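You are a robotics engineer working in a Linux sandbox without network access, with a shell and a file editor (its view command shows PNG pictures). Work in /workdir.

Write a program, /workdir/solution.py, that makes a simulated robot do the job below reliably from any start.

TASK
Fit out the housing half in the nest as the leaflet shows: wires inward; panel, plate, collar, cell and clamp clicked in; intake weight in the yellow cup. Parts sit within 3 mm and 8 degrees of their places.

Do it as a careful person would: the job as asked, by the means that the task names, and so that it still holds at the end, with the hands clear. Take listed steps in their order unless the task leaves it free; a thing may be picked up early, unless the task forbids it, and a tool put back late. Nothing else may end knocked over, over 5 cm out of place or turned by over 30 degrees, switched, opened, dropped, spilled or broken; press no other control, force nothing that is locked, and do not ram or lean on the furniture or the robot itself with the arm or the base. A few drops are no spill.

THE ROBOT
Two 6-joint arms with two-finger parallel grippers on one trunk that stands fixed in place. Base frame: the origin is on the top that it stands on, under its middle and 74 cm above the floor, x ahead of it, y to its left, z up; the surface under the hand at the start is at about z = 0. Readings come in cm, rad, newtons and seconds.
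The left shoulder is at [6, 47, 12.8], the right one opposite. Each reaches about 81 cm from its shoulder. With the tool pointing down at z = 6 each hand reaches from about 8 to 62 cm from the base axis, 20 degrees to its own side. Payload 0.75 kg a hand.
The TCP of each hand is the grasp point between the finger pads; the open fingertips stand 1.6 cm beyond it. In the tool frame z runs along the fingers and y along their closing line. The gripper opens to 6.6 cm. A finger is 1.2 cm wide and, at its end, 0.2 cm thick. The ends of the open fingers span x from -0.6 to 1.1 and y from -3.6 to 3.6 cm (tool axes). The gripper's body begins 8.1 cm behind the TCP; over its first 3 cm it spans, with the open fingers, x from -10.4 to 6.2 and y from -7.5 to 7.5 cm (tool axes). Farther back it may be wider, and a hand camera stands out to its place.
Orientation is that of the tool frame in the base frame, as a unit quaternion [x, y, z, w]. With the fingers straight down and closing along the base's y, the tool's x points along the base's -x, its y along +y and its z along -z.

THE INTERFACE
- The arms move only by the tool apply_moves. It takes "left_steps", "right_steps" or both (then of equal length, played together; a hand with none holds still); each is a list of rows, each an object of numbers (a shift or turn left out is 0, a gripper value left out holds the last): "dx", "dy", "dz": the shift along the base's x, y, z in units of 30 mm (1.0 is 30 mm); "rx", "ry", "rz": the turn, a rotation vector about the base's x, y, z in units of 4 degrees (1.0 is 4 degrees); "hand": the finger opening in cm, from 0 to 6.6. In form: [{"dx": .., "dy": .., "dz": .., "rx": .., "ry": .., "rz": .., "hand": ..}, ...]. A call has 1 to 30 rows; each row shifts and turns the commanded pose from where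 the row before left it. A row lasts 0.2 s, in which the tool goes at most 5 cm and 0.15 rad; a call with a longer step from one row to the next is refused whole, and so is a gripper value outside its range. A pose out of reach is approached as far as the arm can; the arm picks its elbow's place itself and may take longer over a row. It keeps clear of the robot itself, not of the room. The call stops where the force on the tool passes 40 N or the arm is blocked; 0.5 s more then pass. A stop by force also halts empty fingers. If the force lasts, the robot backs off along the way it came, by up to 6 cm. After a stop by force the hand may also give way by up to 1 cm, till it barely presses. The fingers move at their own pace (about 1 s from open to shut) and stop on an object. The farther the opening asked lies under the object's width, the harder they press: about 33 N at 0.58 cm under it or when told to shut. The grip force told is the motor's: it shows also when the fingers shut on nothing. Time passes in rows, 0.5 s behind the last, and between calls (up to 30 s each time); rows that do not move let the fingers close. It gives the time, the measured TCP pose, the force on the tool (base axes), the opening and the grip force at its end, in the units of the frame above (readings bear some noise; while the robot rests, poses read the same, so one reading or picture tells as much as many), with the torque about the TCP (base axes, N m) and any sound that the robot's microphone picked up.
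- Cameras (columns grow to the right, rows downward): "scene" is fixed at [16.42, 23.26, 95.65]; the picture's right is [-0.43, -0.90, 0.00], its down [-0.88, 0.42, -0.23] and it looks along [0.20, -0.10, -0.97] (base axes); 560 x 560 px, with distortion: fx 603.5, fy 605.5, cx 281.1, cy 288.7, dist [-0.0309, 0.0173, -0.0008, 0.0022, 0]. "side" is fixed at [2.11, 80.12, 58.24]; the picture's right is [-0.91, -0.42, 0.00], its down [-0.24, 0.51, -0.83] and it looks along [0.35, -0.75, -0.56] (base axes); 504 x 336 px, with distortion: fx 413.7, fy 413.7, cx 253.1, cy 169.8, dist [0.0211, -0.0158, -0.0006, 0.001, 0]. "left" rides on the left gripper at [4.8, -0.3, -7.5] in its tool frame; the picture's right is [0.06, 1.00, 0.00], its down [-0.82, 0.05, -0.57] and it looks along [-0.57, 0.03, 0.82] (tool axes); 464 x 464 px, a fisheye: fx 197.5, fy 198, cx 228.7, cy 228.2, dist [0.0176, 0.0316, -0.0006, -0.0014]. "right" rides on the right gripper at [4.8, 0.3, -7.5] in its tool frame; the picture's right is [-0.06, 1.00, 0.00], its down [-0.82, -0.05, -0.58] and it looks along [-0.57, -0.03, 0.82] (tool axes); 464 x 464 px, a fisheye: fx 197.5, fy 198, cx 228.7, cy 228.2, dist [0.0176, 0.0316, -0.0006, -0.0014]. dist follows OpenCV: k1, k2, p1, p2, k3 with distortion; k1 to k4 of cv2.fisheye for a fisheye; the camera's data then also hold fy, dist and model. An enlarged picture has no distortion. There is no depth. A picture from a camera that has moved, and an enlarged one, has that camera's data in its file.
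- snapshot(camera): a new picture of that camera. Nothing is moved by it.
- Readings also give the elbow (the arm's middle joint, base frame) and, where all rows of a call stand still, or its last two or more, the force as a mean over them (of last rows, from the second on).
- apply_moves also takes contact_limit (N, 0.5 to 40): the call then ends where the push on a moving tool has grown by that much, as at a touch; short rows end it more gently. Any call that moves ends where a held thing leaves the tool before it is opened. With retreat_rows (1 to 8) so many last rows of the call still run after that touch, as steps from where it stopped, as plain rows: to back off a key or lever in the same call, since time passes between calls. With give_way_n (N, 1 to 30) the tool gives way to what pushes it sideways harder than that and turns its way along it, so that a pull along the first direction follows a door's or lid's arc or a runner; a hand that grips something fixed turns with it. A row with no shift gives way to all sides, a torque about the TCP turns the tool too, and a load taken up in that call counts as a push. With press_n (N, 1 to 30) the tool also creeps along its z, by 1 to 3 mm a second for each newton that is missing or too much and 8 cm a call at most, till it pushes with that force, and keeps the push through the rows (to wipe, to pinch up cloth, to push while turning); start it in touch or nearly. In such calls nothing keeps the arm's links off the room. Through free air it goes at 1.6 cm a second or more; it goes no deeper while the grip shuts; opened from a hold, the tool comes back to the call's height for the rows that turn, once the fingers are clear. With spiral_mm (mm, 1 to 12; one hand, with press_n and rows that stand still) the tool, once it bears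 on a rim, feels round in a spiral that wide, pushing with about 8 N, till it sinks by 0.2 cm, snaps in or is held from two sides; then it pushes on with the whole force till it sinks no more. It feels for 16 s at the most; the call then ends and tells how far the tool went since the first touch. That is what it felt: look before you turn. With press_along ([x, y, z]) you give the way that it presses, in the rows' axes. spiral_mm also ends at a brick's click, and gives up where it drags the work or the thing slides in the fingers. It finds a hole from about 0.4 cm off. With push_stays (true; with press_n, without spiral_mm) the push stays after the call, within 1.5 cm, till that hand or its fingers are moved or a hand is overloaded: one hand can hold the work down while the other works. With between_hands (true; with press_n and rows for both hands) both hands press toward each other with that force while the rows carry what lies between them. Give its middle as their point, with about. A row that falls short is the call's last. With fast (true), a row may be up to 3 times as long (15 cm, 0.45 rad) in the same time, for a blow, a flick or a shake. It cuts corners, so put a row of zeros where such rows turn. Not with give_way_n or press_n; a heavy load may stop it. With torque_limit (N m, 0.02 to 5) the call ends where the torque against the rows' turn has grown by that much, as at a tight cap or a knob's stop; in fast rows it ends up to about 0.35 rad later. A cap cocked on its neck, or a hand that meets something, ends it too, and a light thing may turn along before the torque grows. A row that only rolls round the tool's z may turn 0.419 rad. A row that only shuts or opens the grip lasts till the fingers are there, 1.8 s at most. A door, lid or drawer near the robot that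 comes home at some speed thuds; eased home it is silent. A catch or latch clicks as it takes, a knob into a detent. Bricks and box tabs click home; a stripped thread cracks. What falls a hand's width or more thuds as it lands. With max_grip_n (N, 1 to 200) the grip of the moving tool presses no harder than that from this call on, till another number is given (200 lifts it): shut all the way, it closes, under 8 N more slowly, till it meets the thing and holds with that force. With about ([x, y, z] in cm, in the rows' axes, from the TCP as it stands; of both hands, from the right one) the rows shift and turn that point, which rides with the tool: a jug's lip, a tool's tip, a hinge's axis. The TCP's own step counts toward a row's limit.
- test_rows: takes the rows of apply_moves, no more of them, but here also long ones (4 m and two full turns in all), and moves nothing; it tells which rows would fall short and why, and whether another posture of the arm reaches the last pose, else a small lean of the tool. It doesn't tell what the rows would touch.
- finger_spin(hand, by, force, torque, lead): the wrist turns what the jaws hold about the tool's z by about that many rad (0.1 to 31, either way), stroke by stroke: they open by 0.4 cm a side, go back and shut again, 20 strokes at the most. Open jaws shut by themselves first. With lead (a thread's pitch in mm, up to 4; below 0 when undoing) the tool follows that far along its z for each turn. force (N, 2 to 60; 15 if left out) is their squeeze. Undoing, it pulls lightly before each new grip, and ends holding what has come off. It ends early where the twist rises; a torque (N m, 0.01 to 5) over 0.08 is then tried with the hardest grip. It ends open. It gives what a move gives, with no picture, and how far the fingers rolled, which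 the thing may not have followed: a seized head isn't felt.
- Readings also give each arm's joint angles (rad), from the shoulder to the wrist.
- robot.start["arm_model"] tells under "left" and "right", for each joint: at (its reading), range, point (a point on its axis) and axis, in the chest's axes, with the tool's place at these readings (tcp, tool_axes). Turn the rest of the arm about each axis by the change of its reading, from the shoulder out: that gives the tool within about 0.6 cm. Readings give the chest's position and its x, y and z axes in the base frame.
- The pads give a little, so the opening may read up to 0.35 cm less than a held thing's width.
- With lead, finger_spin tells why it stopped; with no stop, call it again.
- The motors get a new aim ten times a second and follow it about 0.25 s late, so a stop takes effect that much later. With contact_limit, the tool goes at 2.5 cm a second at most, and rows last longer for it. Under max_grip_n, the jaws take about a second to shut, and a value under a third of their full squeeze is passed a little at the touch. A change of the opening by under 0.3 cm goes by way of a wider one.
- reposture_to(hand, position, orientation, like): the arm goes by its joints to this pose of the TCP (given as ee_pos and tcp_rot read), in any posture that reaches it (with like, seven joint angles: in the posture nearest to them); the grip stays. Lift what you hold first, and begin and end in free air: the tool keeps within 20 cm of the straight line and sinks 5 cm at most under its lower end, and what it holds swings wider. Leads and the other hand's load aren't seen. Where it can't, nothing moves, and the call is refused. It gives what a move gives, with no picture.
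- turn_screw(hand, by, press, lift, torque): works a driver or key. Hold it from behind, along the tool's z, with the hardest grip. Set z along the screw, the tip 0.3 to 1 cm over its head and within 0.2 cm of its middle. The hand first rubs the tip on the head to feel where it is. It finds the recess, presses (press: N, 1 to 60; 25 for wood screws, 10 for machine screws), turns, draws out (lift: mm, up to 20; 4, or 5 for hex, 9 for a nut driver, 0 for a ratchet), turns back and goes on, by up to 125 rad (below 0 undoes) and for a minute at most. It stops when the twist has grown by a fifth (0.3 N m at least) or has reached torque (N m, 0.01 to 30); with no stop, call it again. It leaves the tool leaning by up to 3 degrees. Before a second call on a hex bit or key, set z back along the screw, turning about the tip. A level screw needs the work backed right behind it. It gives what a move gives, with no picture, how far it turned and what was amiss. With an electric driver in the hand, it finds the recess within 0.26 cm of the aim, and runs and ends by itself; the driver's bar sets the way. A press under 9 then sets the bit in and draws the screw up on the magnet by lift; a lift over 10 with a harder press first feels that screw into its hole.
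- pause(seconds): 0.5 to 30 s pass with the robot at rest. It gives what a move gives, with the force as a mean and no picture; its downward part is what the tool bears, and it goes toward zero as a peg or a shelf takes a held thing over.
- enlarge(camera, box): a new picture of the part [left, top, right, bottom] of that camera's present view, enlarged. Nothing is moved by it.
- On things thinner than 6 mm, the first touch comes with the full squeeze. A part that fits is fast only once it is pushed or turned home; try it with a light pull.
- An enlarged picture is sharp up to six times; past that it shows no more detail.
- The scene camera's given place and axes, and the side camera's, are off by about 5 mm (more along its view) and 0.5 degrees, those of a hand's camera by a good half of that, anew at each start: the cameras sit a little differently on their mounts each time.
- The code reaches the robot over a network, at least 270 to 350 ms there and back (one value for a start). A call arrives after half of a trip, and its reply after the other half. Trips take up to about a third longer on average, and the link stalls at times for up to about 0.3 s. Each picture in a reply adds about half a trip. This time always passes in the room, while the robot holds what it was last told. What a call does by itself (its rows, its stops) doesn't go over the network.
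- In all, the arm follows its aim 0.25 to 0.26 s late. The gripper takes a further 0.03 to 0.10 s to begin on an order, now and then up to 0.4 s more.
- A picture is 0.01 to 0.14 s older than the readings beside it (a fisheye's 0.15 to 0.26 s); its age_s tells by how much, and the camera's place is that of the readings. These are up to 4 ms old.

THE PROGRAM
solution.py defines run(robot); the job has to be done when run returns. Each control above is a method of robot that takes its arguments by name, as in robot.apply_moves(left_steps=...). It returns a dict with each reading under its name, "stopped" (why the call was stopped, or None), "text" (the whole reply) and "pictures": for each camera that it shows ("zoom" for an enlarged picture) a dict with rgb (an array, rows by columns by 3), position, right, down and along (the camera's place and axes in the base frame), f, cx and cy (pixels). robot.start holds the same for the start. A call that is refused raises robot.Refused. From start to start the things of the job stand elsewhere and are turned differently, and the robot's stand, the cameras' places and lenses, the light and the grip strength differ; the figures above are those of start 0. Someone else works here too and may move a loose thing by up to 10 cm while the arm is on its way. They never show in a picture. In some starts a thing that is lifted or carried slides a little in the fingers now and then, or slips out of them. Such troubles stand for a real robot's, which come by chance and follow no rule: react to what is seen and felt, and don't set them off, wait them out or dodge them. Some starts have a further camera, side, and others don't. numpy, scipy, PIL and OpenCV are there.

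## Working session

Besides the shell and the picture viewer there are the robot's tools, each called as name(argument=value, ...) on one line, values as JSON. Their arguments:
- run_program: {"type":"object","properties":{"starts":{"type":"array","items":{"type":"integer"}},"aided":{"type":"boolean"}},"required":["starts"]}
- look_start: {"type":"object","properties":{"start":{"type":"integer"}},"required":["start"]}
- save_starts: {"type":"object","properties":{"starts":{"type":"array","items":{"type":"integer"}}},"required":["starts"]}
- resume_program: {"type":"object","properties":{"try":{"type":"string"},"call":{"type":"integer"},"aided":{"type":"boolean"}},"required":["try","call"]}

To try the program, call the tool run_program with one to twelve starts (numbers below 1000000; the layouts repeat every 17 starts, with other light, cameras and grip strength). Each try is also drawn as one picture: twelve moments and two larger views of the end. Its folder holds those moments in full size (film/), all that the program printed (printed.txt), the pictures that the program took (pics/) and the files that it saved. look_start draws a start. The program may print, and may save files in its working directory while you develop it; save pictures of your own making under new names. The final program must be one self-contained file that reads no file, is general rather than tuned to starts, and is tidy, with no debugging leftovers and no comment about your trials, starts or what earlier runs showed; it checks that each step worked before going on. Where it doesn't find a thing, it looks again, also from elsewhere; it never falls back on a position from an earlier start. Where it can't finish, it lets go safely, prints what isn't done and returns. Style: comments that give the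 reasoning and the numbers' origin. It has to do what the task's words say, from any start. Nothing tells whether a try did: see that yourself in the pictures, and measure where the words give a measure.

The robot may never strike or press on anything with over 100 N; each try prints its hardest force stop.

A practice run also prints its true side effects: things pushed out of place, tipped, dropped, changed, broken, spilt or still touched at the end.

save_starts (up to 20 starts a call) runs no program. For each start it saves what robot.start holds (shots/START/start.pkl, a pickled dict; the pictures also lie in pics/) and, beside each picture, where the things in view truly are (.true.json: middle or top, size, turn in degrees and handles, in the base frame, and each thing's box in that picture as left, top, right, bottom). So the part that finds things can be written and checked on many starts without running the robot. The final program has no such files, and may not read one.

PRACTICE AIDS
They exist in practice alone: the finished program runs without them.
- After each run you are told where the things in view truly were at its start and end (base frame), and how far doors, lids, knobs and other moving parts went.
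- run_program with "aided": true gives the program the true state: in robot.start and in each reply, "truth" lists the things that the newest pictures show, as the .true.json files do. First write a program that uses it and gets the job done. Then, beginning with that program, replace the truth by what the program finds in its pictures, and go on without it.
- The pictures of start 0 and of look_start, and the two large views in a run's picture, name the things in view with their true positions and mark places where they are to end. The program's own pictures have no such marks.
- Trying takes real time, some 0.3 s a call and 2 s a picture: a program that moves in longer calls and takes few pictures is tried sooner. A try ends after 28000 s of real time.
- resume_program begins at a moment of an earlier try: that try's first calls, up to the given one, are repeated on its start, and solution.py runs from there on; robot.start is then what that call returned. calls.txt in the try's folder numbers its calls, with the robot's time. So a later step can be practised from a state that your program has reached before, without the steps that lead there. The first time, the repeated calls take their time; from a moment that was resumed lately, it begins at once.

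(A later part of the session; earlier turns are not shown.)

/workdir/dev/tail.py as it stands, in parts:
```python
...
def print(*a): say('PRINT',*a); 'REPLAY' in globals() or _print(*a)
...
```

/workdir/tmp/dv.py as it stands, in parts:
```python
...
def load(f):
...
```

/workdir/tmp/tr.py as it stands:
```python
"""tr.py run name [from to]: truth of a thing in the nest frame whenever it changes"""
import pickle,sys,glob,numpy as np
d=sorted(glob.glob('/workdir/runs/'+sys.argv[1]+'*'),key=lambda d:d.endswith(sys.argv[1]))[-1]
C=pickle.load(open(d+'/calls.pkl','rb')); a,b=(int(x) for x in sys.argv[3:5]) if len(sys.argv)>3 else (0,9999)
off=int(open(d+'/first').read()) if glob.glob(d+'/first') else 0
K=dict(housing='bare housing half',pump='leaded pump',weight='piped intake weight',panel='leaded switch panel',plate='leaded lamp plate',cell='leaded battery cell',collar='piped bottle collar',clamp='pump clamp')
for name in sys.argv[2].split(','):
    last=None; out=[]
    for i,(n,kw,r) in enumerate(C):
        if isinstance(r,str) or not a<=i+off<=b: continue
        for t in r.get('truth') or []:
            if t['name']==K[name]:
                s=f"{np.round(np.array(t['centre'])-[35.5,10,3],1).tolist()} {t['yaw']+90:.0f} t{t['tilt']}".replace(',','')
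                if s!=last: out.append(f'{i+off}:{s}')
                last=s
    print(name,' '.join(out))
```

```bash
cd /workdir && ./L 0 runs/029_start5 | sed 's/| panel 0.00\/0 .11.24.*//;s/| plate 0.00\/0 .11.2 .*//' | awk '/STEP 10 /{p=1} p' | cut -c1-180; python3 tmp/tr.py 029_start5 housing,panel,plate 165 300
```

```text
170 STEP 10 seat_panel
173 fit 75 v1 housing 0.65/57 [-0.17 -0.03 0 0.02 0.02 -1.58] | panel 0.58/22 [11.24 9.45 -0.03 0 0 0]
174 fit 76 v2 housing 0.66/58 [-0.16 0 0 0.02 0 -1.42] | panel 0.99/183 [11.14 9.45 -0.03 0.41 -0.01 -2.62] | panel 0.99/183 [11.14 9.45 -0.03 0.41 -0.01 -2.62]
175 settle 1 [-0.06 0 -0.02]
176 fit 77 v1 housing 0.60/48 [-0.17 -0.02 0 0.03 0.01 -1.51] | panel 0.97/38 [11.14 9.45 -0.03 0 0 -2.62]
177 fit 78 v2 housing 0.60/48 [-0.18 -0.02 0 0.02 0.01 -1.56] | panel 0.94/175 [11.15 9.41 -0.03 -0.02 -0.01 -2.76] | panel 0.94/175 [11.15 9.41 -0.03 -0.02 -0.01 -2.76]
178 settle 1 [0 0.12 0.13]
179 fingers left 0 -> 0.47 tip [11.55 9.52 1.34 -0.15 24.91 177.36]
183 fit 79 v1 housing 0.63/97 [-0.17 -0.06 0 -0.06 -0.02 -1.69] | plate 1.00/3 [11.2 -9.49 0 0 0 0]
184 fit 80 v2 housing 0.71/170 [-0.17 -0.03 0 -0.09 -0.03 -1.7] | panel 0.97/70 [-2.34 11.42 3.41 0.47 0.09 -2.03] | plate 1.00/3 [11.2 -9.49 0 0 0 0]
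186 fit 81 v1 housing 0.68/101 [-0.16 -0.04 0 -0.07 0.02 -1.6] | plate 1.00/6 [11.2 -9.49 0 0 0 0]
187 fit 82 v2 housing 0.77/172 [-0.15 -0.01 0 -0.21 0.02 -1.63] | panel 0.66/43 [0.01 9.44 1.83 -0.38 0.39 -1.61] | plate 1.00/6 [11.2 -9.49 0 0 0 0]
188 settle 1 [0.04 -0.04 0.18]
189 fit 83 v1 housing 0.71/112 [-0.16 -0.04 0 -0.1 0.02 -1.74] | plate 1.00/5 [11.2 -9.49 0 0 0 0]
190 fit 84 v2 housing 0.80/187 [-0.15 -0.04 0 -0.21 0.01 -1.73] | panel 0.74/48 [0.05 9.29 1.18 -0.21 0.18 -1.53] | plate 1.00/5 [11.2 -9.49 0 0 0 0]
191 settle 1 [-0.03 0.09 -0.02]
192 TEXT None heard: snap
192 press 9 True off [0.02 0.11 0.12] F [1.9 -2.4 -1]
193 fingers left 1.37 -> 1.42 tip [0.58 9.51 1.52 0.12 24.86 178.9]
194 STEP 11 keep_housing
195 fit 85 v1 housing 0.65/129 [-0.12 -0.05 -0.01 -0.15 0.41 -1.33] | plate 0.75/12 [11.2 -9.49 0 0 0 0]
195 STEP 12 seat_plate
198 fit 86 v1 housing 0.70/46 [-0.15 -0.02 0 -0.05 0.03 -1.39] | plate 0.46/19 [11.2 -9.49 0 0 0 0]
199 fit 87 v2 housing 0.68/44 [-0.17 -0.02 0 -0.03 0.02 -1.33] | plate 0.97/181 [11.3 -9.55 0 0.01 -0.01 3.05] | plate 0.97/181 [11.3 -9.55 0 0.01 -0.01 3.05]
201 settle 2 [0.07 0.07 -0.01]
202 fit 88 v1 housing 0.60/37 [-0.17 -0.05 0 0 0.01 -1.34] | plate 1.00/38 [11.3 -9.55 0 0 0 3.05]
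202 fit 89 v1 housing 0.58/36 [-0.17 -0.05 0 0 0.01 -1.34] | plate 1.00/38 [11.3 -9.55 0 0 0 3.05]
203 fit 90 v2 housing 0.58/36 [-0.18 -0.03 0 -0.03 0.02 -1.37] | plate 0.99/199 [11.3 -9.52 0 0.32 0 3.13] | plate 0.99/199 [11.3 -9.52 0 0.32 0 3.13]
204 settle 1 [-0.1 0.03 -0.17]
205 fingers left 0 -> 0.39 tip [11.65 -9.47 1.23 -0.11 25.01 -176.97]
208 fit 91 v1 housing 0.50/76 [-0.15 -0.02 0 0.05 0.14 -1.35] | nest 0.91/97 [0.02 0.02 0.09 -0.07 0.23 0.01]
208 fit 92 v1 housing 0.51/78 [-0.15 0.03 0 0.03 0.09 -1.3] | nest 0.90/97 [0.01 0.03 0.08 -0.07 0.15 -0.01]
209 fit 93 v2 housing 0.59/130 [-0.12 -0.03 0.01 0.07 0.16 -1.55] | plate 0.96/64 [-0.28 -11.94 4 0.13 -0.53 -1.4] | nest 0.90/200 [-0.04 -0.05 -0.05 0.17 -0.11 -0.03]
211 fit 94 v1 housing 0.68/98 [-0.14 -0.03 0 -0.02 0.11 -1.39] | nest 0.95/104 [0.05 0.05 0.06 -0.14 0.02 0.03]
212 fit 95 v2 housing 0.77/171 [-0.12 -0.02 0.01 0 0.19 -1.58] | plate 0.84/56 [-0.49 -9.71 2.24 -0.43 0.09 -1.52] | nest 0.94/193 [-0.02 -0.03 -0.03 -0.01 0 0.03]
213 settle 1 [0.02 0.01 0.09]
214 fit 96 v1 housing 0.67/102 [-0.13 0 0 0.1 0.08 -1.36] | nest 0.96/94 [-0.01 0.01 0 -0.02 -0.02 0]
215 fit 97 v2 housing 0.74/169 [-0.13 -0.02 0.01 0.07 0.15 -1.51] | plate 0.85/57 [-0.43 -9.61 1.07 -0.04 0.15 -1.68] | nest 0.95/178 [-0.02 -0.03 -0.01 0.04 0.02 -0.03]
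216 settle 1 [-0.03 0.01 0.13]
217 TEXT None heard: snap
217 press 9 True off [0 0.06 0.09] F [1.7 -3.1 1.2]
218 fingers left 1.27 -> 1.29 tip [-0.01 -9.48 1.31 0.37 24.83 178.89]
219 STEP 13 true_housing
220 fit 98 v1 housing 0.45/71 [-0.06 -0.05 0.04 0.31 0.46 -1.65] | nest 0.96/117 [0.02 0.07 -0.05 -0.04 -0.17 0.01]
220 fit 99 v1 housing 0.50/78 [-0.07 -0.05 0.11 0.66 -0.13 -1.59] | nest 0.96/117 [0.02 0.07 -0.04 -0.04 -0.18 0.01]
220 PRINT true_housing the housing is not where it should be
223 fit 100 v1 housing 0.58/168 [0.17 0.17 -0.69 0.43 -0.17 -1.41]
223 fit 101 v1 housing 0.11/29 [-6 7.51 -1 -0.03 0.09 -105.2]
225 fit 102 v1 housing 0.87/247 [0.02 0.02 -0.06 -0.16 0.74 -1.84] | nest 0.91/139 [-0.48 0.13 -0.14 0.4 -0.1 0.23]
227 fit 103 v1 housing 0.95/292 [-0.01 0 0.08 -0.06 -0.03 -1.97] | nest 0.88/100 [-0.04 -0.11 -0.07 -0.16 0.17 0.09]
228 settle 1 [0.16 0.08 -0.04]
229 fit 104 v1 housing 0.98/297 [-0.02 0.01 0.09 -0.13 -0.14 -2.02] | nest 0.84/81 [-0.01 -0.01 -0.01 0.05 0.12 0.04]
230 settle 1 [-0.02 -0.01 0.06]
231 fingers left 0 -> 1.42 tip [-7.48 1.49 -1.03 -0.31 -0.29 -4.88]
234 fit 105 v1 housing 0.92/275 [-0.06 0.04 0.28 0.11 0.03 -0.11] | nest 1.00/48 [0.01 0.05 0.02 -0.05 -0.08 -0.05]
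236 settle 2 [-0.04 0.06 0.05]
238 TEXT None heard: pop
238 fingers left 3.5 -> 3.51 tip [-7.53 1.36 -1.1 0.08 -0.1 -2.75]
240 fit 106 v1 housing 0.96/269 [0.02 0.07 0.1 0.18 -0.15 -0.03] | nest 0.85/90 [-0.01 -0.02 -0.03 -0.12 0.09 0.03]
housing 165:[-6.1 0.2 -1.0] -2 t0 191:[-6.1 0.1 -1.0] -2 t0 192:[-6.1 0.1 -1.0] -1 t0 216:[-6.1 0.2 -1.0] -1 t0 217:[-6.0 0.2 -0.8] -2 t1 218:[-6.0 0.2 -1.0] -2 t0 232:[-6.1 0.3 -1.0] -2 t0 233:[-6.0 0.1 -0.7] 0 t0 235:[-6.0 0.1 -0.9] 0 t0 236:[-6.0 0.1 -0.7] 0 t0 237:[-6.0 0.1 -1.0] 0 t0
panel 165:[11.2 9.4 0.0] -3 t2 179:[11.2 9.4 0.0] -2 t2 180:[10.9 9.4 2.3] -2 t1 181:[-2.3 11.2 3.4] -2 t3 182:[-2.4 11.3 3.3] -2 t2 184:[-2.3 11.3 3.4] -2 t2 185:[0.1 9.3 1.8] -1 t3 188:[0.1 9.2 1.1] -1 t3 191:[0.1 9.3 0.4] -2 t2 192:[0.1 9.4 0.0] -1 t0 217:[0.3 9.3 0.0] -1 t1 218:[0.2 9.3 0.0] -1 t0 231:[0.2 9.4 0.0] -1 t0 232:[0.1 9.4 0.0] -1 t0 233:[-0.1 9.5 0.3] 1 t0 235:[-0.1 9.5 0.1] 1 t0 236:[-0.1 9.5 0.3] 1 t0 237:[0.0 9.5 0.0] 1 t0 238:[-0.2 10.3 0.8] 3 t0
plate 165:[11.2 -9.5 0.0] 0 t1 180:[11.3 -9.5 0.0] 0 t3 181:[11.3 -9.5 0.0] 3 t5 206:[11.3 -9.7 3.2] 3 t5 207:[-0.2 -11.9 3.9] -1 t4 210:[-0.4 -9.7 2.3] -1 t5 211:[-0.4 -9.7 2.2] -1 t5 213:[-0.3 -9.6 1.1] -2 t5 216:[-0.4 -9.6 0.6] -1 t5 217:[-0.3 -9.5 0.1] -1 t2 218:[-0.4 -9.5 0.0] -1 t0 231:[-0.3 -9.5 0.0] -1 t0 232:[-0.5 -9.5 0.0] -1 t0 233:[-0.1 -9.4 0.3] 1 t0 235:[-0.1 -9.4 0.1] 1 t0 236:[0.0 -9.4 0.3] 1 t0 237:[0.0 -9.4 0.0] 1 t0
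```

```bash
cd /workdir && ls runs/029_start5/pics | tail -22 | tr '\n' ' '; ls runs/029_start5/film; cat tmp/mont.py | head -30; sed -n '228,245p' runs/029_start5/calls.txt | cut -c1-200
```

```text
254_zoom.json 254_zoom.png 259_left.json 259_left.png 262_scene.json 262_scene.png 264_left.json 264_left.png 266_left.json 266_left.png 268_left.json 268_left.png 274_left.json 274_left.png 280_left.json 280_left.png 283_scene.json 283_scene.png 284_zoom.json 284_zoom.png 285_zoom.json 285_zoom.png 00_0s.png
01_18s.png
02_65s.png
03_93s.png
04_129s.png
05_171s.png
06_242s.png
07_309s.png
08_394s.png
09_487s.png
10_646s.png
11_747s.png
import sys,cv2,numpy as np
# usage: mont.py out cols size [r] files...
out=sys.argv[1]; cols=int(sys.argv[2]); S=int(sys.argv[3]); fs=sys.argv[4:]
rot=False
ims=[]
for f in fs:
    if f=='r': rot=True; continue
    if f=='n': rot=False; continue
    im=cv2.imread(f)
    if rot: im=im[::-1,::-1].copy()
    k=S/max(im.shape[:2]); im=cv2.resize(im,None,fx=k,fy=k,interpolation=cv2.INTER_CUBIC if k>1 else cv2.INTER_AREA)
    c=np.zeros((S,S,3),np.uint8); c[:im.shape[0],:im.shape[1]]=im[:S,:S]
    cv2.putText(c,f.split('/')[-1][:-4],(4,14),0,0.45,(0,255,255),1)
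    ims.append(c)
while len(ims)%cols: ims.append(ims[0]*0)
cv2.imwrite(out,np.vstack([np.hstack(ims[i:i+cols]) for i in range(0,len(ims),cols)]))
228 701.9 s apply_moves
229 702.3 s snapshot
230 708.9 s apply_moves
231 710.5 s apply_moves
232 711.7 s apply_moves
233 716.6 s apply_moves
234 717.0 s snapshot
235 722.5 s apply_moves
236 727.3 s apply_moves
237 732.1 s apply_moves
238 733.9 s apply_moves
239 735.9 s apply_moves
240 736.4 s snapshot
241 739.5 s apply_moves
242 744.6 s apply_moves
243 745.0 s snapshot
244 745.6 s enlarge
245 746.2 s enlarge
```

```bash
cd /workdir && P=runs/029_start5/pics; python3 tmp/mont.py tmp/m.png 2 700 $P/274_left.png $P/280_left.png $P/262_scene.png $P/285_zoom.png; python3 - <<'E'
import pickle
C=pickle.load(open('/workdir/runs/029_start5/calls.pkl','rb'))
for i in (235,236,237,238,239): print(i,C[i][2]['left_ft_force'],C[i][2]['left_ee_pos'],C[i][2]['text'][:200].replace('\n',' | '))
E
```

```text
235 [2.9, -3.4, -3.2] [27.81, 12.08, 4.14] t: 722.5 | left_ee_pos: [27.81, 12.08, 4.14] | left_tcp_rot: [-0.027, 0.999, -0.007, -0.042] | left_ft_force: [2.9, -3.4, -3.2] | left_moment: [0.02, 0.09, -0.08] | left_finger_gap: 1.42 | left_gripper_force: 26.
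236 [1.7, -4.1, -0.6] [27.84, 12.08, 4.31] t: 727.3 | left_ee_pos: [27.84, 12.08, 4.31] | left_tcp_rot: [-0.028, 0.999, -0.009, -0.041] | left_ft_force: [1.7, -4.1, -0.6] | left_moment: [0.24, 0.18, -0.06] | left_finger_gap: 1.42 | left_gripper_force: 26.
237 [4.8, -7.8, 0.8] [27.88, 12.07, 3.99] t: 732.1 | left_ee_pos: [27.88, 12.07, 3.99] | left_tcp_rot: [-0.029, 0.999, -0.01, -0.04] | left_ft_force: [4.8, -7.8, 0.8] | left_moment: [0.39, 0.23, -0.14] | left_finger_gap: 1.42 | left_gripper_force: 25.3 | l
238 [-0.7, -0.3, -2.7] [27.84, 12.12, 3.95] t: 733.9 | left_ee_pos: [27.84, 12.12, 3.95] | left_tcp_rot: [-0.031, 0.999, -0.009, -0.041] | left_ft_force: [-0.7, -0.3, -2.7] | left_mean force: [2.5, -3.59, -1.01] | left_moment: [-0.23, -0.2, 0.01] | left_fi
239 [0.3, -0.7, -7.4] [27.63, 12.33, 7.68] t: 735.9 | left_ee_pos: [27.63, 12.33, 7.68] | left_tcp_rot: [-0.03, 0.998, -0.003, -0.047] | left_ft_force: [0.3, -0.7, -7.4] | left_moment: [-0.23, -0.11, 0.01] | left_finger_gap: 3.51 | left_gripper_force: 0.0
```

View /workdir/tmp/m.png

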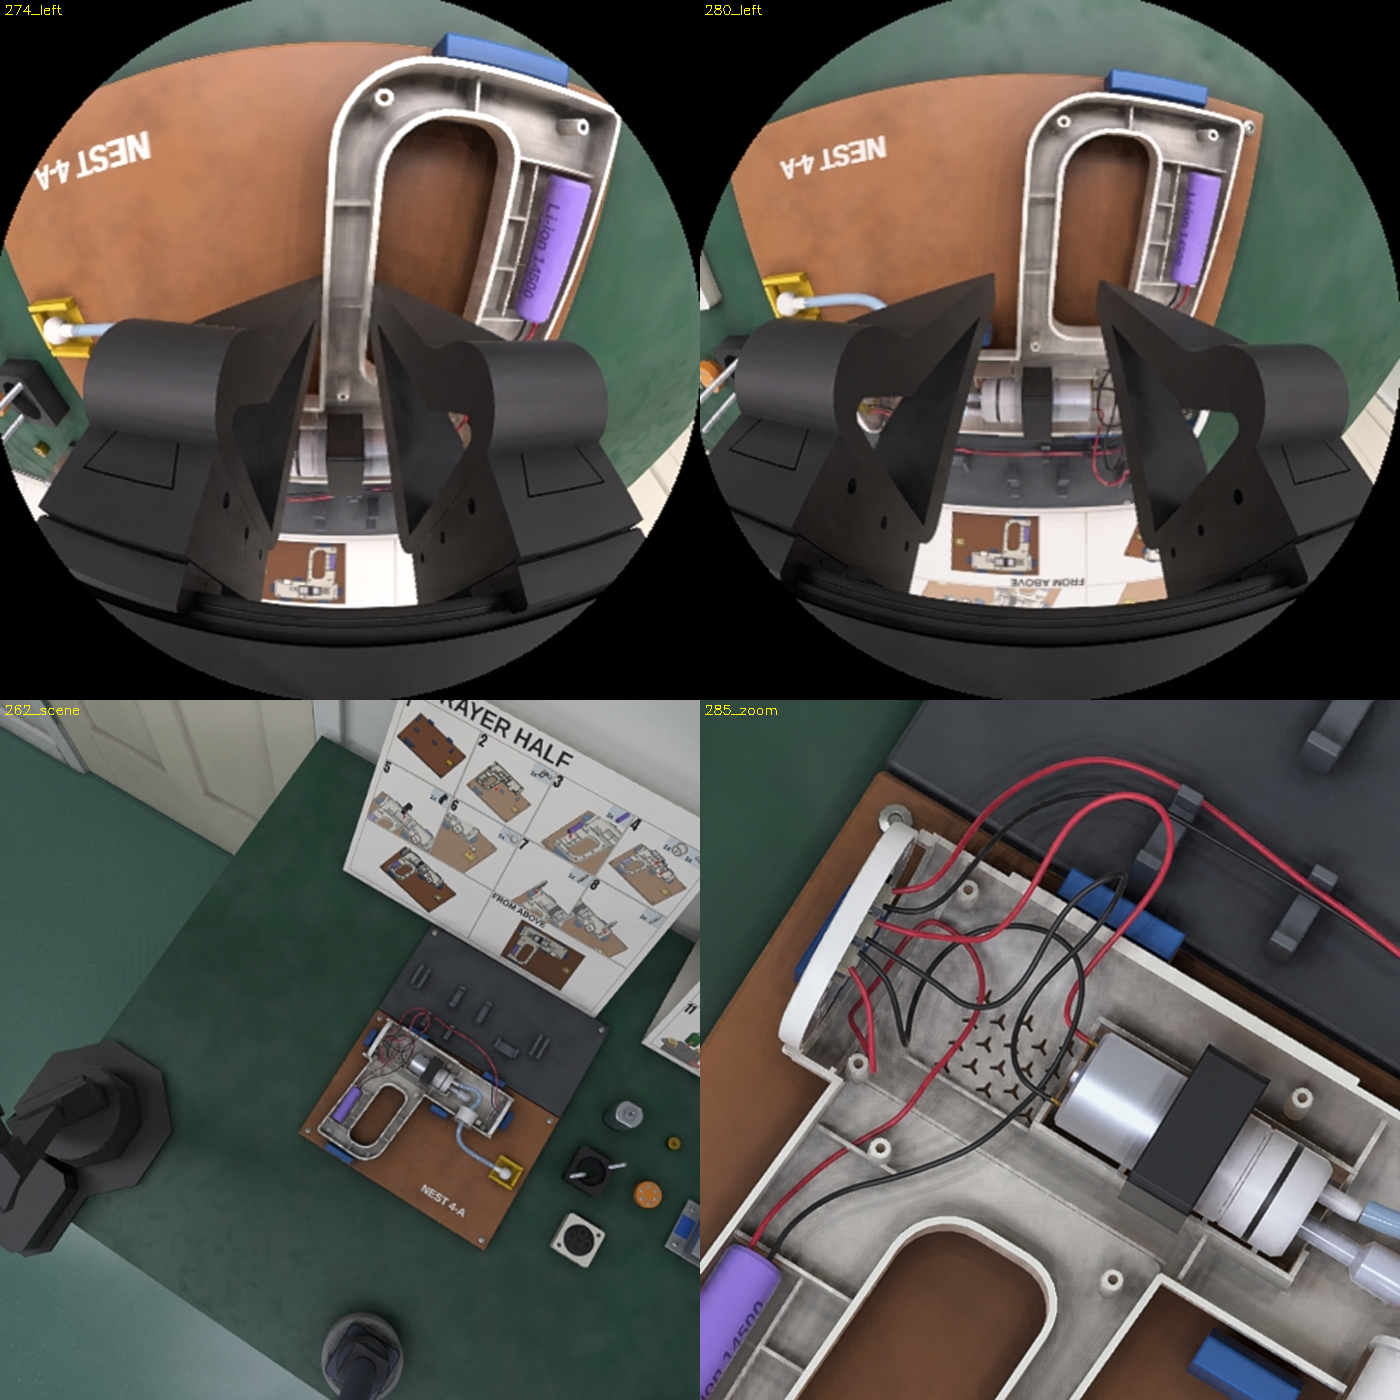

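```bash
cd /workdir && F='s/| \(panel\|plate\|cell\|pump\|weight\) [01].[0-9]*\/[0-9]* .[-0-9. ]* 0 0 \(0\|-90\).$//'; ./L 0 runs/029_start6 | sed "$F" | awk '/STEP 4 /{p=1} /STEP 6/{p=0} p' | grep -v " v1 "| cut -c1-180; python3 tmp/tr.py 029_start6 housing,collar 55 115; for s in 9 0; do echo == $s; ./L 0 runs/029_start$s | sed "$F" | awk '/STEP 7 /{p=1} /STEP 8/{p=0} p' | grep -v " v1 housing"| cut -c1-180 | head -32;  python3 tmp/tr.py 029_start$s clamp; done
```

```text
 59 STEP 4 seat_collar
 63 fit 25 v2 housing 0.52/79 [-0.11 0 0 0 -0.08 0.06] | pump 0.73/163 [11.2 0.03 0.01 -0.02 0 0.02] | pump 0.73/163 [11.2 0.03 0.01 -0.02 0 0.02]
 64 settle 1 [-0.09 0.05 0.13]
 66 fit 28 v2 housing 0.46/73 [-0.11 0 0 0 -0.05 0.07] | pump 0.72/156 [11.2 0.03 0.01 -0.01 0 0] | pump 0.72/156 [11.2 0.03 0.01 -0.01 0 0]
 67 settle 1 [0.05 0.06 0.07]
 68 fingers left 0 -> 2.29 tip [11.25 2.3 -0.28 0.14 24.89 90.17]
 72 fit 30 v2 housing 0.66/65 [-0.14 0.1 0 0 0.01 -0.01] | collar 0.98/136 [8.76 -5.83 -0.01 -0.01 -0.01 0.15] | collar 0.98/136 [8.76 -5.83 -0.01 -0.01 -0.01 0.15]
 73 settle 1 [0.02 0 -0.11]
 75 fit 33 v2 housing 0.58/77 [-0.14 0.12 0 0.02 0.01 -0.09] | collar 0.96/136 [8.76 -5.82 -0.02 0.01 -0.02 -0.09] | collar 0.96/136 [8.76 -5.82 -0.02 0.01 -0.02 -0.09]
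 76 settle 1 [-0.01 -0.04 0.19]
 77 fingers right 0 -> 1.6 tip [8.77 -5.63 0.81 0.25 25.27 -90.05]
 81 fit 35 v2 housing 0.84/329 [-0.06 0.04 0.01 0 0.24 0] | pump 0.84/181 [-0.15 0.22 3.24 -1.44 -0.09 -0.2] 
 83 fit 37 v2 housing 0.82/305 [-0.06 0.04 0.02 0.06 0.31 0.09] | collar 0.08/6 [-2.55 -5.77 3.19 0.01 -0.38 -0.09] 
 84 settle 1 [0.08 0 0.03] [0.05 -0.04 0.16]
 86 fit 39 v2 housing 0.86/337 [-0.06 0.04 0.01 -0.05 0.2 0.11] | pump 0.87/185 [-0.07 -0.07 1.91 -0.38 0.17 0.25] 
 88 fit 41 v2 housing 0.86/324 [-0.07 -0.04 0.01 -0.02 0.26 0.22] | collar 0.07/5 [-2.42 -5.71 2.05 -0.15 -0.36 -0.12] 
 93 settle 5 [-0.01 0.03 -0.12] [-0.01 -0.05 0.05]
 94 press 9 False off [-0.17 0.03 0.19] F [4.6 7.6 0.7]
 95 press 14 False off [-0.17 0 0.19] F [-2.1 -2.9 -0.8]
 95 PRINT seat_collar the collar did not click in
 96 fingers left 0 -> 2.29 tip [-0.07 2.11 0.54 0.11 22.97 90.47]
 97 fingers right 0 -> 1.6 tip [-2.48 -5.57 1.05 -0.06 25.32 -89.41]
101 fit 43 v2 housing 0.85/369 [0.01 -0.05 0.01 0 0.26 -0.11] | pump 0.74/154 [-0.17 -0.11 2.66 0.36 0.12 0.42] 
103 fit 45 v2 housing 0.84/331 [0.02 -0.09 0.02 -0.02 0.25 -0.25] | collar 0.04/3 [-2.49 -5.55 2.88 0.05 -0.06 -0.11] 
104 settle 1 [0 0 -0.04] [-0.01 0.03 -0.14]
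106 fit 47 v2 housing 0.86/373 [0.01 -0.05 0.01 -0.09 0.24 -0.1] | pump 0.88/186 [-0.1 -0.19 1.86 -0.21 0.36 -0.48] 
108 fit 49 v2 housing 0.86/322 [0.01 -0.11 0.01 -0.08 0.19 -0.11] | collar 0.04/3 [-2.38 -5.71 1.74 -0.13 -0.06 -0.17] 
113 settle 5 [-0.05 0.05 0.07] [0.01 0 0.08]
114 TEXT None heard: snap
114 press 9 True off [0.08 0.02 0.22] F [-0.1 1.5 0.1]
115 fingers right 2.5 -> 2.47 tip [-2.31 -5.55 1.07 0.15 25.5 -89.95]
118 STEP 5 seat_pump
120 fit 51 v2 housing 0.84/386 [0.02 -0.05 0.01 -0.14 0.24 -0.47] | pump 0.94/197 [-0.1 -0.23 1.1 -0.01 0.07 -0.11] 
121 settle 1 [-0.01 0.05 0]
122 fingers left 3.22 -> 3.18 tip [-0.06 2.11 0.18 0.17 23.05 89.36]
125 fit 53 v2 housing 0.74/428 [-0.1 -0.04 -0.01 0.28 0.04 -0.71] | pump 0.78/168 [-0.06 0.05 0.01 -0.01 -0.02 -0.79] 
housing 55:[-6.0 0.0 -1.0] 0 t0 90:[-6.0 -0.1 -1.0] 0 t0 94:[-5.9 0.0 -1.0] 0 t0 98:[-6.0 -0.1 -1.0] 0 t0 110:[-6.0 0.1 -1.0] 0 t0 111:[-6.0 0.0 -1.0] 0 t0 112:[-5.9 0.0 -1.0] 0 t0 113:[-5.9 -0.1 -1.0] 0 t0 114:[-5.9 0.1 -1.0] 0 t0 115:[-5.9 0.0 -1.0] -1 t0
collar 55:[8.8 -5.8 0.0] 0 t0 70:[8.8 -5.8 0.0] 0 t1 76:[8.8 -6.0 0.0] 3 t1 77:[8.7 -5.9 0.0] 3 t2 78:[8.6 -5.9 4.7] 3 t1 79:[-2.6 -6.0 3.1] 3 t2 82:[-2.6 -6.0 3.2] 3 t2 84:[-2.5 -5.9 2.0] 2 t2 87:[-2.5 -5.8 2.0] 2 t2 89:[-2.5 -5.8 1.1] 3 t2 90:[-2.4 -5.7 1.2] 2 t2 91:[-2.6 -6.0 0.7] 2 t1 92:[-2.7 -5.8 1.0] 2 t1 93:[-2.5 -5.9 0.9] 2 t1 94:[-2.7 -5.8 0.2] 2 t2 95:[-2.7 -5.8 0.2] 2 t1 96:[-2.6 -5.8 0.2] 2 t1 98:[-2.7 -5.9 3.7] 2 t1 99:[-2.5 -5.8 2.8] 2 t1 104:[-2.4 -5.9 1.6] 1 t1 105:[-2.4 -5.9 1.7] 1 t1 109:[-2.5 -5.9 0.5] 1 t2 110:[-2.4 -5.8 0.5] 1 t2 111:[-2.5 -5.9 0.6] 1 t2 112:[-2.5 -5.7 0.9] 1 t2 113:[-2.5 -5.8 0.7] 1 t2 114:[-2.4 -5.7 0.0] 1 t2 115:[-2.5 -5.8 0.0] 0 t1
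== 9
122 STEP 7 seat_clamp
126 fit 69 v1 clamp 0.85/86 [-20.72 7.56 -2.1 0.01 0 31.1]
126 fit 70 v1 clamp 0.86/87 [-20.71 7.56 -2.1 0 0 31.19]
126 fit 71 v1 clamp 0.38/38 [-15.76 6.55 -2.1 -0.01 0 -89.84]
126 fit 72 v1 clamp 0.39/40 [-18.26 8.2 -2.1 0 0 0.01]
126 fit 73 v1 clamp 0.47/47 [-19.37 7.22 -2.1 0 0 -59.06]
130 fit 75 v2 housing 0.63/53 [0.11 -0.01 0 -0.03 -0.02 0.31] | clamp 0.00/0 [-20.71 7.56 -2.1 0 0 31.19] 
130 fit 76 v2 housing 0.63/53 [0.11 -0.01 0 -0.03 -0.03 0.31] | clamp 0.00/0 [-20.71 7.56 -2.1 0 0 31.19] 
130 PRINT seat_clamp the clamp is not where it should be
134 fit 77 v1 clamp 0.37/37 [-15.76 6.64 -2.1 0 0 -89.78]
134 fit 78 v1 clamp 0.25/35 [-16.42 6.65 -2.2 90 0 90.13]
134 fit 79 v1 clamp 0.31/32 [-18.26 5.6 -2.1 0 0 -0.14]
134 fit 80 v1 clamp 0.16/23 [-16.14 7.43 -2.2 90 0 150.92]
134 fit 81 v1 clamp 0.18/25 [-16.62 6.73 -2.2 90 0.01 -179.86]
135 fit 82 v1 clamp 0.91/97 [-25.34 1.87 -2.1 0.02 0 31.72]
135 fit 83 v1 clamp 0.92/98 [-25.34 1.87 -2.1 0.02 0 31.79]
135 fit 84 v1 clamp 0.93/99 [-25.34 1.87 -2.1 0.01 0 31.57]
135 fit 85 v1 clamp 0.46/68 [-25.75 2.75 -2.2 90 -0.05 31.68]
135 fit 86 v1 clamp 0.47/68 [-24.88 1.3 -2.2 90 0.06 -148.31]
139 fit 89 v2 housing 0.58/19 [0.1 0.06 0 0 0 0.3] | clamp 0.97/258 [-25.28 1.87 -2.1 -0.1 0 31.87] 
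140 settle 1 [-0.05 -0.09 0.06]
142 fit 92 v2 housing 0.56/31 [0.12 0.1 0 0 -0.01 0.42] | clamp 0.98/290 [-25.26 1.89 -2.1 0.02 -0.01 31.91] 
143 settle 1 [0 0.08 -0.08]
144 fingers left 0 -> 3.56 tip [-25.37 2.1 -1.66 -0.25 25.01 -58.22]
149 fit 94 v2 housing 0.80/442 [0.12 0 0.01 -0.09 0.14 0.09] | clamp 0.59/98 [-0.16 1.28 2.66 -1.49 1.08 0.52] 
149 fit 95 v2 housing 0.80/449 [0.12 0 0.01 -0.08 0.14 0.08] | clamp 0.90/149 [-0.17 1.27 2.24 -1.58 1.01 0.51] 
150 settle 1 [-0.06 -0.08 0.02]
152 fit 97 v2 housing 0.82/440 [0.12 0.01 0.02 -0.17 0.13 0.15] | clamp 0.93/174 [0.11 1.16 2.25 -0.16 -0.06 -0.01] 
153 settle 1 [0.05 0.04 -0.01]
154 TEXT None heard: snap
154 press 9 True off [-0.12 0.01 0.07] F [-8 11.9 -3.8]
155 fingers left 4.4 -> 4.47 tip [-0.05 1.67 1.03 -0.53 25.92 -89.75]
clamp 0:[-20.7 7.6 -1.7] 31 t0 128:[-25.4 1.9 -1.7] 32 t0 144:[-25.3 1.9 -1.7] 32 t0 145:[-25.3 1.9 5.8] 32 t1 146:[-0.2 1.1 3.0] 1 t1 147:[-0.2 1.3 2.7] 1 t1 150:[0.1 1.2 2.7] 0 t2 153:[0.2 1.3 1.5] 0 t2 154:[0.0 1.3 0.6] 0 t2 155:[0.0 1.4 0.4] 0 t0
== 0
 97 STEP 7 seat_clamp
101 fit 44 v1 clamp 0.91/90 [-16.05 20.72 -2.1 0.03 0 11.89]
101 fit 45 v1 clamp 0.92/91 [-16.05 20.72 -2.1 0.03 0 12]
101 fit 46 v1 clamp 0.47/65 [-15.88 20.01 -2.2 90 -0.07 -168.18]
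101 fit 47 v1 clamp 0.91/90 [-16.05 20.72 -2.1 0.03 0 11.6]
101 fit 48 v1 clamp 0.46/48 [-14.88 19.95 -2.1 0 0 -78.24]
105 fit 50 v2 housing 0.80/109 [-0.02 -0.08 0 -0.06 -0.01 0.11] | clamp 1.00/289 [-16.02 20.74 -2.1 0.04 -0.01 12.08] 
106 settle 1 [-0.1 -0.03 -0.12]
108 fit 52 v2 housing 0.84/54 [-0.1 -0.09 0 -0.06 -0.03 0.12] | clamp 0.00/0 [-16.02 20.74 -2.1 0.03 0 12.08] 
108 fit 53 v2 housing 0.84/54 [-0.1 -0.09 0 -0.06 -0.03 0.12] | clamp 0.00/0 [-16.02 20.74 -2.1 0.03 0 12.08] 
108 PRINT seat_clamp the clamp is not where it should be
113 fit 54 v1 clamp 0.06/9 [-13.12 23.71 -2.1 0 0 58.91]
113 fit 55 v1 clamp 0.04/6 [-12.78 23.68 -2.1 0 0 69.29]
113 fit 56 v1 clamp 0.04/4 [-13.28 23.76 -2.1 0 0 49.99]
113 fit 57 v1 clamp 0.05/5 [-13.35 23.94 -2.1 0 0 39.66]
113 fit 58 v1 clamp 0.09/9 [-13.63 24.11 -2.1 0 0 28.89]
114 fit 59 v1 clamp 0.88/87 [-11.1 25.25 -2.1 0.02 0 18.66]
114 fit 60 v1 clamp 0.89/88 [-11.09 25.25 -2.1 0.02 0 18.55]
114 fit 61 v1 clamp 0.45/45 [-9.85 24.62 -2.1 0 0 -71.42]
114 fit 62 v1 clamp 0.88/87 [-11.09 25.25 -2.1 0.02 0 18.76]
114 fit 63 v1 clamp 0.37/50 [-10.77 24.61 -2.2 90 0 -161.38]
118 fit 70 v2 housing 0.65/68 [-0.06 -0.14 0 0.06 0 -0.39] | clamp 0.99/287 [-11.07 25.25 -2.1 0.02 -0.01 18.89] 
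119 settle 1 [-0.05 0.05 -0.04]
121 fit 72 v2 housing 0.62/20 [-0.08 -0.15 0 -0.01 0 -0.26] | clamp 1.00/284 [-11.04 25.22 -2.1 -0.07 -0.03 18.79] 
123 settle 2 [-0.04 0.02 0]
124 fingers left 0 -> 3.53 tip [-11.15 25.41 -1.59 0.02 24.87 -71.08]
129 fit 74 v2 housing 0.79/437 [-0.06 0.01 0.02 -0.14 0.23 0.04] | clamp 0.98/180 [-0.11 1.42 2.04 0.24 0.81 -0.77] 
130 settle 1 [0.09 -0.08 0.09]
132 fit 76 v2 housing 0.79/431 [-0.06 -0.01 0.02 -0.14 0.23 0.03] | clamp 0.98/180 [0.01 1.12 2.31 -0.29 -0.16 0.02] 
133 settle 1 [0 -0.03 0]
134 TEXT None heard: snap
134 press 9 True off [0 0.03 -0.05] F [1.1 -0.8 -3.1]
clamp 0:[-16.1 20.8 -1.7] 12 t0 106:[-11.1 25.4 -1.7] 19 t0 124:[-11.1 25.3 -1.7] 19 t0 125:[-11.2 25.4 6.1] 19 t1 126:[-0.1 1.2 2.7] 0 t1 127:[-0.1 1.4 2.5] -1 t1 130:[0.0 1.1 2.8] 0 t0 133:[-0.1 1.2 1.5] 0 t0 134:[-0.1 1.3 0.4] 0 t0 156:[0.0 1.4 0.4] 0 t0
```

```bash
cd /workdir && ./L 0 runs/029_start6 | awk '/STEP 12 /{p=1} /STEP 13/{p=0} p' | grep -v " v1 housing"| sed 's/housing [^|]*| //; s/| nest.*//; s/| plate [^|]*$//' | cut -c1-140; python3 tmp/tr.py 029_start6 plate 185 240;  python3 tmp/tr.py 029_start9 housing 0 50; sed -n '25,30p' runs/029_start9/calls.txt
```

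```text
181 STEP 12 seat_plate
185 fit 97 v2 plate 0.96/176 [11.34 -9.53 0.01 0.02 -0.01 3.06] 
186 settle 1 [0.14 -0.08 -0.26]
188 fit 100 v2 plate 0.99/180 [11.34 -9.54 0 0.01 -0.01 3.02] 
191 settle 3 [0.02 0.04 0.01]
192 fingers left 0 -> 0.36 tip [11.74 -9.48 1.28 0 24.98 -176.86]
194 TEXT stopped in row 10 (left hand): the held thing left the tool; the commanded pose is now the measured one stopped in row 10 (left han
194 PRINT seat_plate stopped in row 10 (left hand): the held thing left the tool; the commanded pose is now the measured one
195 fingers left 0 -> 0.0 tip [2.7 -11.12 4.73 -0.55 25.19 -179.45]
196 fingers left 1.27 -> 1.28 tip [2.71 -11.12 4.75 -0.58 25.3 -179.57]
207 fit 104 v3 plate 0.66/253 [3.59 -10.53 -0.07 -1.32 14.48 -2.8]
207 fit 105 v3 plate 0.66/256 [3.59 -10.54 -0.1 -0.82 15.15 -3.1]
207 fit 106 v3 plate 0.47/150 [3.57 -10.9 -0.01 -15.32 13.1 -3.5]
207 fit 107 v3 plate 0.48/194 [3.55 -10.55 0.25 -0.93 -15.65 -3.2]
207 fit 108 v3 plate 0.48/153 [3.57 -10.91 -0.04 -15.37 15.12 -3.95]
207 fit 109 v3 plate 0.46/148 [3.57 -10.92 -0.05 -15.71 16.4 -5.36]
207 fit 110 v3 plate 0.66/254 [3.58 -10.55 -0.1 -0.83 15.07 -3.15]
207 fit 111 v3 plate 0.25/125 [3.51 -9.82 0.18 30.31 4.91 2.29]
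207 fit 112 v3 plate 0.40/137 [3.56 -10.07 1.51 -30.63 20.58 -8.62]
207 fit 113 v3 plate 0.26/85 [3.23 -10.76 0.31 -13.98 -15.44 3.15]
211 fit 116 v2 plate 0.92/187 [3.58 -10.62 -0.13 -1.5 15.42 -2.87] 
212 settle 1 [0.1 -0.07 -0.02]
214 fit 119 v2 plate 0.96/196 [3.57 -10.59 -0.14 -0.31 15.15 -2.91] 
215 settle 1 [0 0.13 -0.11]
216 fingers left 0 -> 0.37 tip [4.33 -10.5 0.75 0.1 9.96 177.54]
220 fit 122 v2 plate 0.97/63 [0.15 -11.99 3.67 0.12 -0.55 -0.38] 
223 fit 124 v2 plate 0.88/56 [-0.23 -9.79 1.98 -0.74 0.18 -0.68] 
224 settle 1 [-0.01 -0.03 0.2]
226 fit 127 v2 plate 0.86/55 [-0.13 -9.79 1.26 -0.49 -0.03 -0.43] 
227 settle 1 [0 0.06 -0.12]
228 TEXT None heard: snap
228 press 9 True off [-0.04 0.13 0.09] F [-3 9.2 -2.1]
229 fingers left 1.27 -> 1.24 tip [0.3 -9.43 1.16 0.02 24.98 179.92]
plate 185:[11.3 -9.5 0.0] 3 t5 192:[11.3 -9.6 0.0] 2 t5 193:[11.3 -9.6 2.8] 3 t5 194:[3.5 -10.6 -0.1] -3 t14 195:[3.6 -10.6 -0.1] -3 t14 215:[3.7 -10.6 -0.2] -6 t11 216:[3.7 -10.7 -0.2] -2 t11 217:[3.7 -10.6 2.7] -2 t11 218:[0.1 -12.0 3.6] 0 t4 221:[-0.2 -9.8 1.9] 0 t4 224:[-0.1 -9.8 1.2] 0 t4 227:[-0.1 -9.7 0.3] 0 t4 228:[-0.1 -9.6 0.1] 0 t3 229:[-0.1 -9.6 0.0] 0 t0
housing 0:[2.2 23.3 -2.2] -3 t2 29:[2.2 23.2 -2.2] -3 t2 30:[1.5 23.5 -2.2] -3 t2 44:[1.2 23.7 2.7] -3 t2 45:[-6.0 0.4 1.4] 0 t1 46:[-6.0 0.3 1.5] 0 t1 47:[-6.0 0.2 1.5] 0 t1 48:[-6.1 0.0 1.1] 0 t1 50:[-6.0 0.0 0.7] 0 t0
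25 58.7 s snapshot
26 66.1 s apply_moves
27 66.5 s snapshot
28 78.9 s apply_moves
29 80.7 s apply_moves
30 83.3 s apply_moves
```

```bash
cd /workdir && cat tmp/drops.py; cat tmp/tp.py; cat tmp/tf.py; cat tmp/dv.py; cat dev/replay.py
```

```text
def survey(j,name,at,tag):
    L,R=j.arms; views=[]; hid=[]
    for a in j.arms:
        if not a.held: a.move(shift(z=5)@a.pose if a.pose[2,3]<7 else a.pose,speed=6)
    if not R.held: j.park(R)
    if not L.held:
        x,y=at[:2,3]
        for P in (hand(x-3,y+3,4.5,90,25),hand(x-4,y-2,4.5,180,25)):
            try:
                L.move(P,gap=6.6); j.look(L); v=L.picture(); z=L.picture(box_round(v,np.array([x,y,-1]),7)); views+=[v,z]; hid+=[L.hiders()]*2
            except Trouble as t: say('TROUBLE',t)
        j.park(L)
    views.append(j.scene(np.array([*at[:2,3],-1]),7)); hid.append([])
    tr=j.robot.calls[-1][2].get('truth')
    pickle.dump(dict(name=name,at=at,views=[v.__dict__ for v in views],hiders=[[(k,P) for k,(m,P) in zip(('finger','thumb','palm'),h)] for h in hid],resting=j.resting(),truth=tr,tag=tag),open(f'drop_{name}.pkl','wb'))
    for t in tr:
        if name in t['name'].split()[-1]: say('PRINT DROP',name,tag,(np.array(t['centre'])-[35.5,10,3]).round(1),t['yaw']+90,'tilt',t['tilt'])
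def drop(j,arms,arm,clear,rng):
    name=arm.held; f=rng.uniform(0,1) if rng.uniform()<.4 else 0; h=clear if f else rng.uniform(1.5,clear)
    ups={a:shift(z=j.over(a,clear)[2,3]-a.pose[2,3]-(clear-h))@a.pose for a in arms}
    move({a:[ups[a],stepped(ups[a],f*step_between(ups[a],j.over(a,clear)))] for a in arms},speed=6)
    at=arm.pose@arm.in_hand; j.let_go(arm,.4); return at,f'h{h:.1f} f{f:.2f}'
def main(robot):
    rng=np.random.default_rng(int(abs(robot.start['left_ee_pos'][0])*100+abs(robot.start['pictures']['scene']['position'][0])*1000))
    j=Job(robot); L,R=j.arms
    j.begin(); attempt(j,Job.seat_housing)
    if rng.uniform()<.5:
        j.fetch(L,'cell'); survey(j,'cell',*drop(j,[L],L,4,rng))
        j.fetch(L,'clamp',(6,2.5)); survey(j,'clamp',*drop(j,[L],L,4,rng))
        j.fetch(L,'pump'); R.move(shift(0,-14,11)@CRADLES['collar']@GRIPS['collar'],speed=15); j.fetch(R,'collar'); j.forget('weight')
        a,b=(L,R) if rng.uniform()<.5 else (R,L); name=a.held
        at,tag=drop(j,[L,R],a,5,rng)
        a.move(shift(z=3)@a.pose@shift(z=-5)); j.scene(at[:3,3],7)
        other=b.held; b.move(shift(z=4)@CRADLES[other]@inv(b.in_hand),speed=4); b.move(shift(z=.3)@CRADLES[other]@inv(b.in_hand),speed=3,wobble=1.3); j.let_go(b); b.move(shift(z=3)@b.pose@shift(z=-3))
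        survey(j,name,shift(*CRADLES[name][:3,3]/2+at[:3,3]/2),tag)
    else:
        for st in STEPS[2:7]: attempt(j,st)
        for name in ('panel','plate'):
            j.fetch(L,name); survey(j,name,*drop(j,[L],L,4.5,rng))
"""offline test of handy() and plan()"""
from dv import *
st=pickle.load(open('/workdir/shots/3/start.pkl','rb'))
class Rb: start=st
def job():
    j=Job(Rb()); j.left.base=j.right.base=inv(shift(35.5,10,3))
    for n,p in dict(CRADLES,nest=np.eye(4),housing=np.eye(4)).items(): j.expect(n,p)
    return j
def P(x,y,z,rx=0,ry=0,rz=0): return shift(x,y,z)@turn('xyz',(rx,ry,rz))
def tryit(j,name,pose,goals=None):
    j.poses[name]=pose; t=time.time()
    try:
        h=j.handy(name); arm,hold,goal=j.plan(name,goals or j.homes(name)); a,b=pose@hold.grip,goal@hold.grip
        print(name,show(pose).round(1),'handy',h,arm.side,hold.width,'tip',(inv(pose)@a@TIP)[:3,3].round(1),'slant',round(slant(a)),round(slant(b)),'lean',np.sign(a[2,0]),'room',round(room(j.relief(name),a,hold.width+1),2),'goal',show(goal).round(0),f'{time.time()-t:.1f}s')
    except Trouble as e: print(name,show(pose).round(1),'handy',h,e)
if __name__=='__main__':
    j=job()
    for n in ('cell','panel','plate','pump','collar'): print(n,j.handy(n),room(j.relief(n),CRADLES[n]@USUAL[n].grip,USUAL[n].width+1.4))
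    for p in (P(-8.6,6.9,.2,0,-2,-2),P(5.4,4.2,-.3,0,-10,-127),P(1,7.2,0,0,-20,-1),P(0,6.5,-1.2,0,0,-80),P(2,0,-.5,0,0,-90),P(7,-1.5,-1.28,0,0,-20)): tryit(j,'cell',p)
    del j.poses['cell']; j.inside.add('cell')
    for p in (P(11.3,-1,-.1,-10,2,2),P(8,1,-.7,0,40,-112),P(0,.5,.3,5,20,5)): tryit(j,'pump',p)
    tryit(j,'pump',P(0,.5,0,0,10,0),[(0,PLACES['pump'])])
    j.poses['pump']=CRADLES['pump']
    for p in (P(8.8,-5.1,.3,0,15,-15),P(8,-7.8,-.7,0,0,30),P(7,-7,-1.1,0,85,0)): tryit(j,'collar',p)
    del j.poses['pump'],j.poses['collar']; j.inside|={'pump','collar'}; j.poses['weight']=PLACES['weight']
    for p in (P(-7.7,21.6,-2.2,-90,0,-5),P(-20,9,-2.2,-90,0,-27),P(-20,9,-2.2,90,0,60),P(-7.5,7.8,-.1,71,0,-3),P(-10,-8,-1.2,90,0,30),P(0,7,-1,90,0,10)): tryit(j,'clamp',p)
    del j.poses['clamp']; j.inside.add('clamp')
    for p in (P(-5.6,-14.1,-1.27,0,0,4),P(-3.5,-13,-1.27,0,0,14)): tryit(j,'weight',p,[(0,PLACES['weight'])])
    j.poses['weight']=PLACES['weight']
    for p in (P(11,8.4,0,48),P(11,10.6,-.3,-50),P(11,7,-1.3,80),P(11,12,-1.7,-100),P(6.5,9,-1.6,-90),P(0,7,0,85,0,10)): tryit(j,'panel',p)
    del j.poses['panel']; j.inside.add('panel')
    for p in (P(11,-8.4,0,-48),P(11,-10.6,-.3,50),P(11,-12.2,-1.72,90),P(12,-6.8,-1.72,-90),P(6.8,-11,-1.72,90,0,20)): tryit(j,'plate',p)
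"""offline test of the fallen-part finder on the drop samples"""
from dv import *
import sys
ims=[]
for f in sorted(sum((glob.glob(a) for a in sys.argv[1:]),[])):
    d=load(f); name=d['name']; vs=d['views']; above=vs[-1]; hands=vs[1:-1:2]
    b=Bench.__new__(Bench); b.poses={k:v for k,v in d['resting'].items() if k!=name}; b.inside=set()
    spot=levelled(d['at'],-.5); t=time.time()
    others={o:p for o,p in b.poses.items() if o not in('nest','housing')}
    likely=hunt([above],name,[spot@w for w in ATTITUDES[name][::2]],lattice([6.5,6.5,0,0,0,0],[.25]*6),.25)
    likely=[p for p in likely if all(distance(p,o)>1.2 for o in others.values())]
    middle=likely[0][:3,3]; t1=time.time()
    pose,share=b.pose_in([above]+hands,name,[shift(*middle-spot[:3,3])@spot@w for w in ATTITUDES[name]])
    print(f.split('/')[1][4:],name,'true',d['true'],'rough',middle.round(1),'->',show(pose).round(1),f'{share:.2f} {t1-t:.1f}s {time.time()-t1:.1f}s')
    for v in [above]+hands[:1]:
        im=overlay(v,{name:pose},2); c=(v.project(pose[:3,3])*2).astype(int); r=int(8*v.scale(pose[:3,3])); im=cv2.getRectSubPix(im,(2*r,2*r),tuple(map(float,c))); ims.append(im)
montage('/workdir/tmp/m.png',ims,8,240)
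import sys; sys.path.insert(0,'/workdir/dev'); sys.path.insert(0,'/workdir/tmp')
from ortho import *
def load(f):
    d=pickle.load(open(f,'rb')); vs=[]
    for x in d['views']:
        v=View.__new__(View); v.__dict__.update(x); v.channels={}; vs.append(v)
    d['views']=vs; d['hiders']=[[(MODELS[k],P) for k,P in h] for h in d['hiders']]
    for v,h in zip(vs,d['hiders']): v.hiders=h
    t=[t for t in d['truth'] if d['name'] in t['name'].split()[-1]]
    d['true']=(np.array(t[0]['centre'])-[35.5,10,3],t[0]['yaw']+90,t[0]['tilt']) if t else None
    return d
"""replay.py run_folder [--new] fit_ids... : replays a run offline (with the code it used, or the present solution.py) and draws fits"""
import sys; sys.path.insert(0,'/workdir/dev')
from util import *
def replay(run,new=False,upto=None):
    calls=pickle.load(open(run+'/calls.pkl','rb'))
    g={'__name__':'sol','REPLAY':1}; exec(compile(open('/workdir/solution.py' if new else run+'/solution.py').read(),'sol','exec'),g)
    files=sorted((f for f in glob.glob(run+'/pics/*.png') if '/000_' not in f),key=lambda f:int(f.split('/')[-1].split('_')[0]))
    pc=[i for i,c in enumerate(calls) if i and not isinstance(c[2],str) and c[2]['pictures']]; where=dict(zip(pc,files)); g['WHERE']=where
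    def fill(i,r):
        r=dict(r); r['pictures']={k:dict(p) for k,p in r['pictures'].items()}
        for k,p in r['pictures'].items(): p['rgb']=cv2.imread(where[i] if i else f'{run}/pics/000_{k}.png')[:,:,::-1].copy()
        return r
    class Refused(Exception): pass
    class Stop(BaseException): pass
    class R:
        replay=True; start=fill(0,calls[0][2])
        def __getattr__(s,name):
            if name=='Refused': return Refused
            if name=='calls': return [(0,0,calls[min(g['N'][0],len(calls)-1)][2])]
            def call(**kw):
                g['N'][0]+=1; i=g['N'][0]
                if i>=len(calls) or calls[i][0]!=name or (upto is not None and len(g['FITS'])>upto): raise Stop
                if isinstance(calls[i][2],str): raise Refused(calls[i][2])
                return fill(i,calls[i][2])
            return call
    try: g['run'](R())
    except Stop: pass
    return g
def draw(g,ids,S=1):
    ims=[]
    for i in ids:
        if i[0]=='c':
            im=cv2.imread(g['WHERE'][int(i[1:])])[::-1,::-1,::-1].copy(); cv2.putText(im,i,(4,14),0,.5,(255,255,0),1); ims.append(im); continue
        i,_,k=str(i).partition('.'); n,name,views,things=g['FITS'][int(i)]
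        for v in (views if not k else [views[int(k)]]):
            im=cv2.resize(v.rgb,None,fx=S,fy=S,interpolation=cv2.INTER_CUBIC); e=g['edges_of'](v,things,4)
            for u in (v.project(e.points)+.5)*S-.5: cv2.circle(im,(int(round(u[0]*16)),int(round(u[1]*16))),16,(255,0,255),-1,cv2.LINE_AA,4)
            im=im[::-1,::-1].copy(); cv2.putText(im,f'{i} {name} c{n}',(4,14),0,.5,(255,255,0),1); ims.append(im)
    montage('/workdir/tmp/m.png',ims,min(3,len(ims)),520)
if __name__=='__main__':
    a=sys.argv[2:]; new='--new' in a; ids=[x for x in a if x[0]!='-']
    run=sys.argv[1].rstrip('/'); run=sorted(glob.glob('/workdir/runs/*'))[-1] if run=='.' else sorted(glob.glob(f'/workdir/runs/{run}*'),key=len)[0]
    g=replay(run,new,max([int(x.split('.')[0]) for x in ids if x[0]!='c']+[-1]) if ids else None)
    if ids: draw(g,ids,2)
    if '--log' in a: print('\n'.join(g['LOG']))
```

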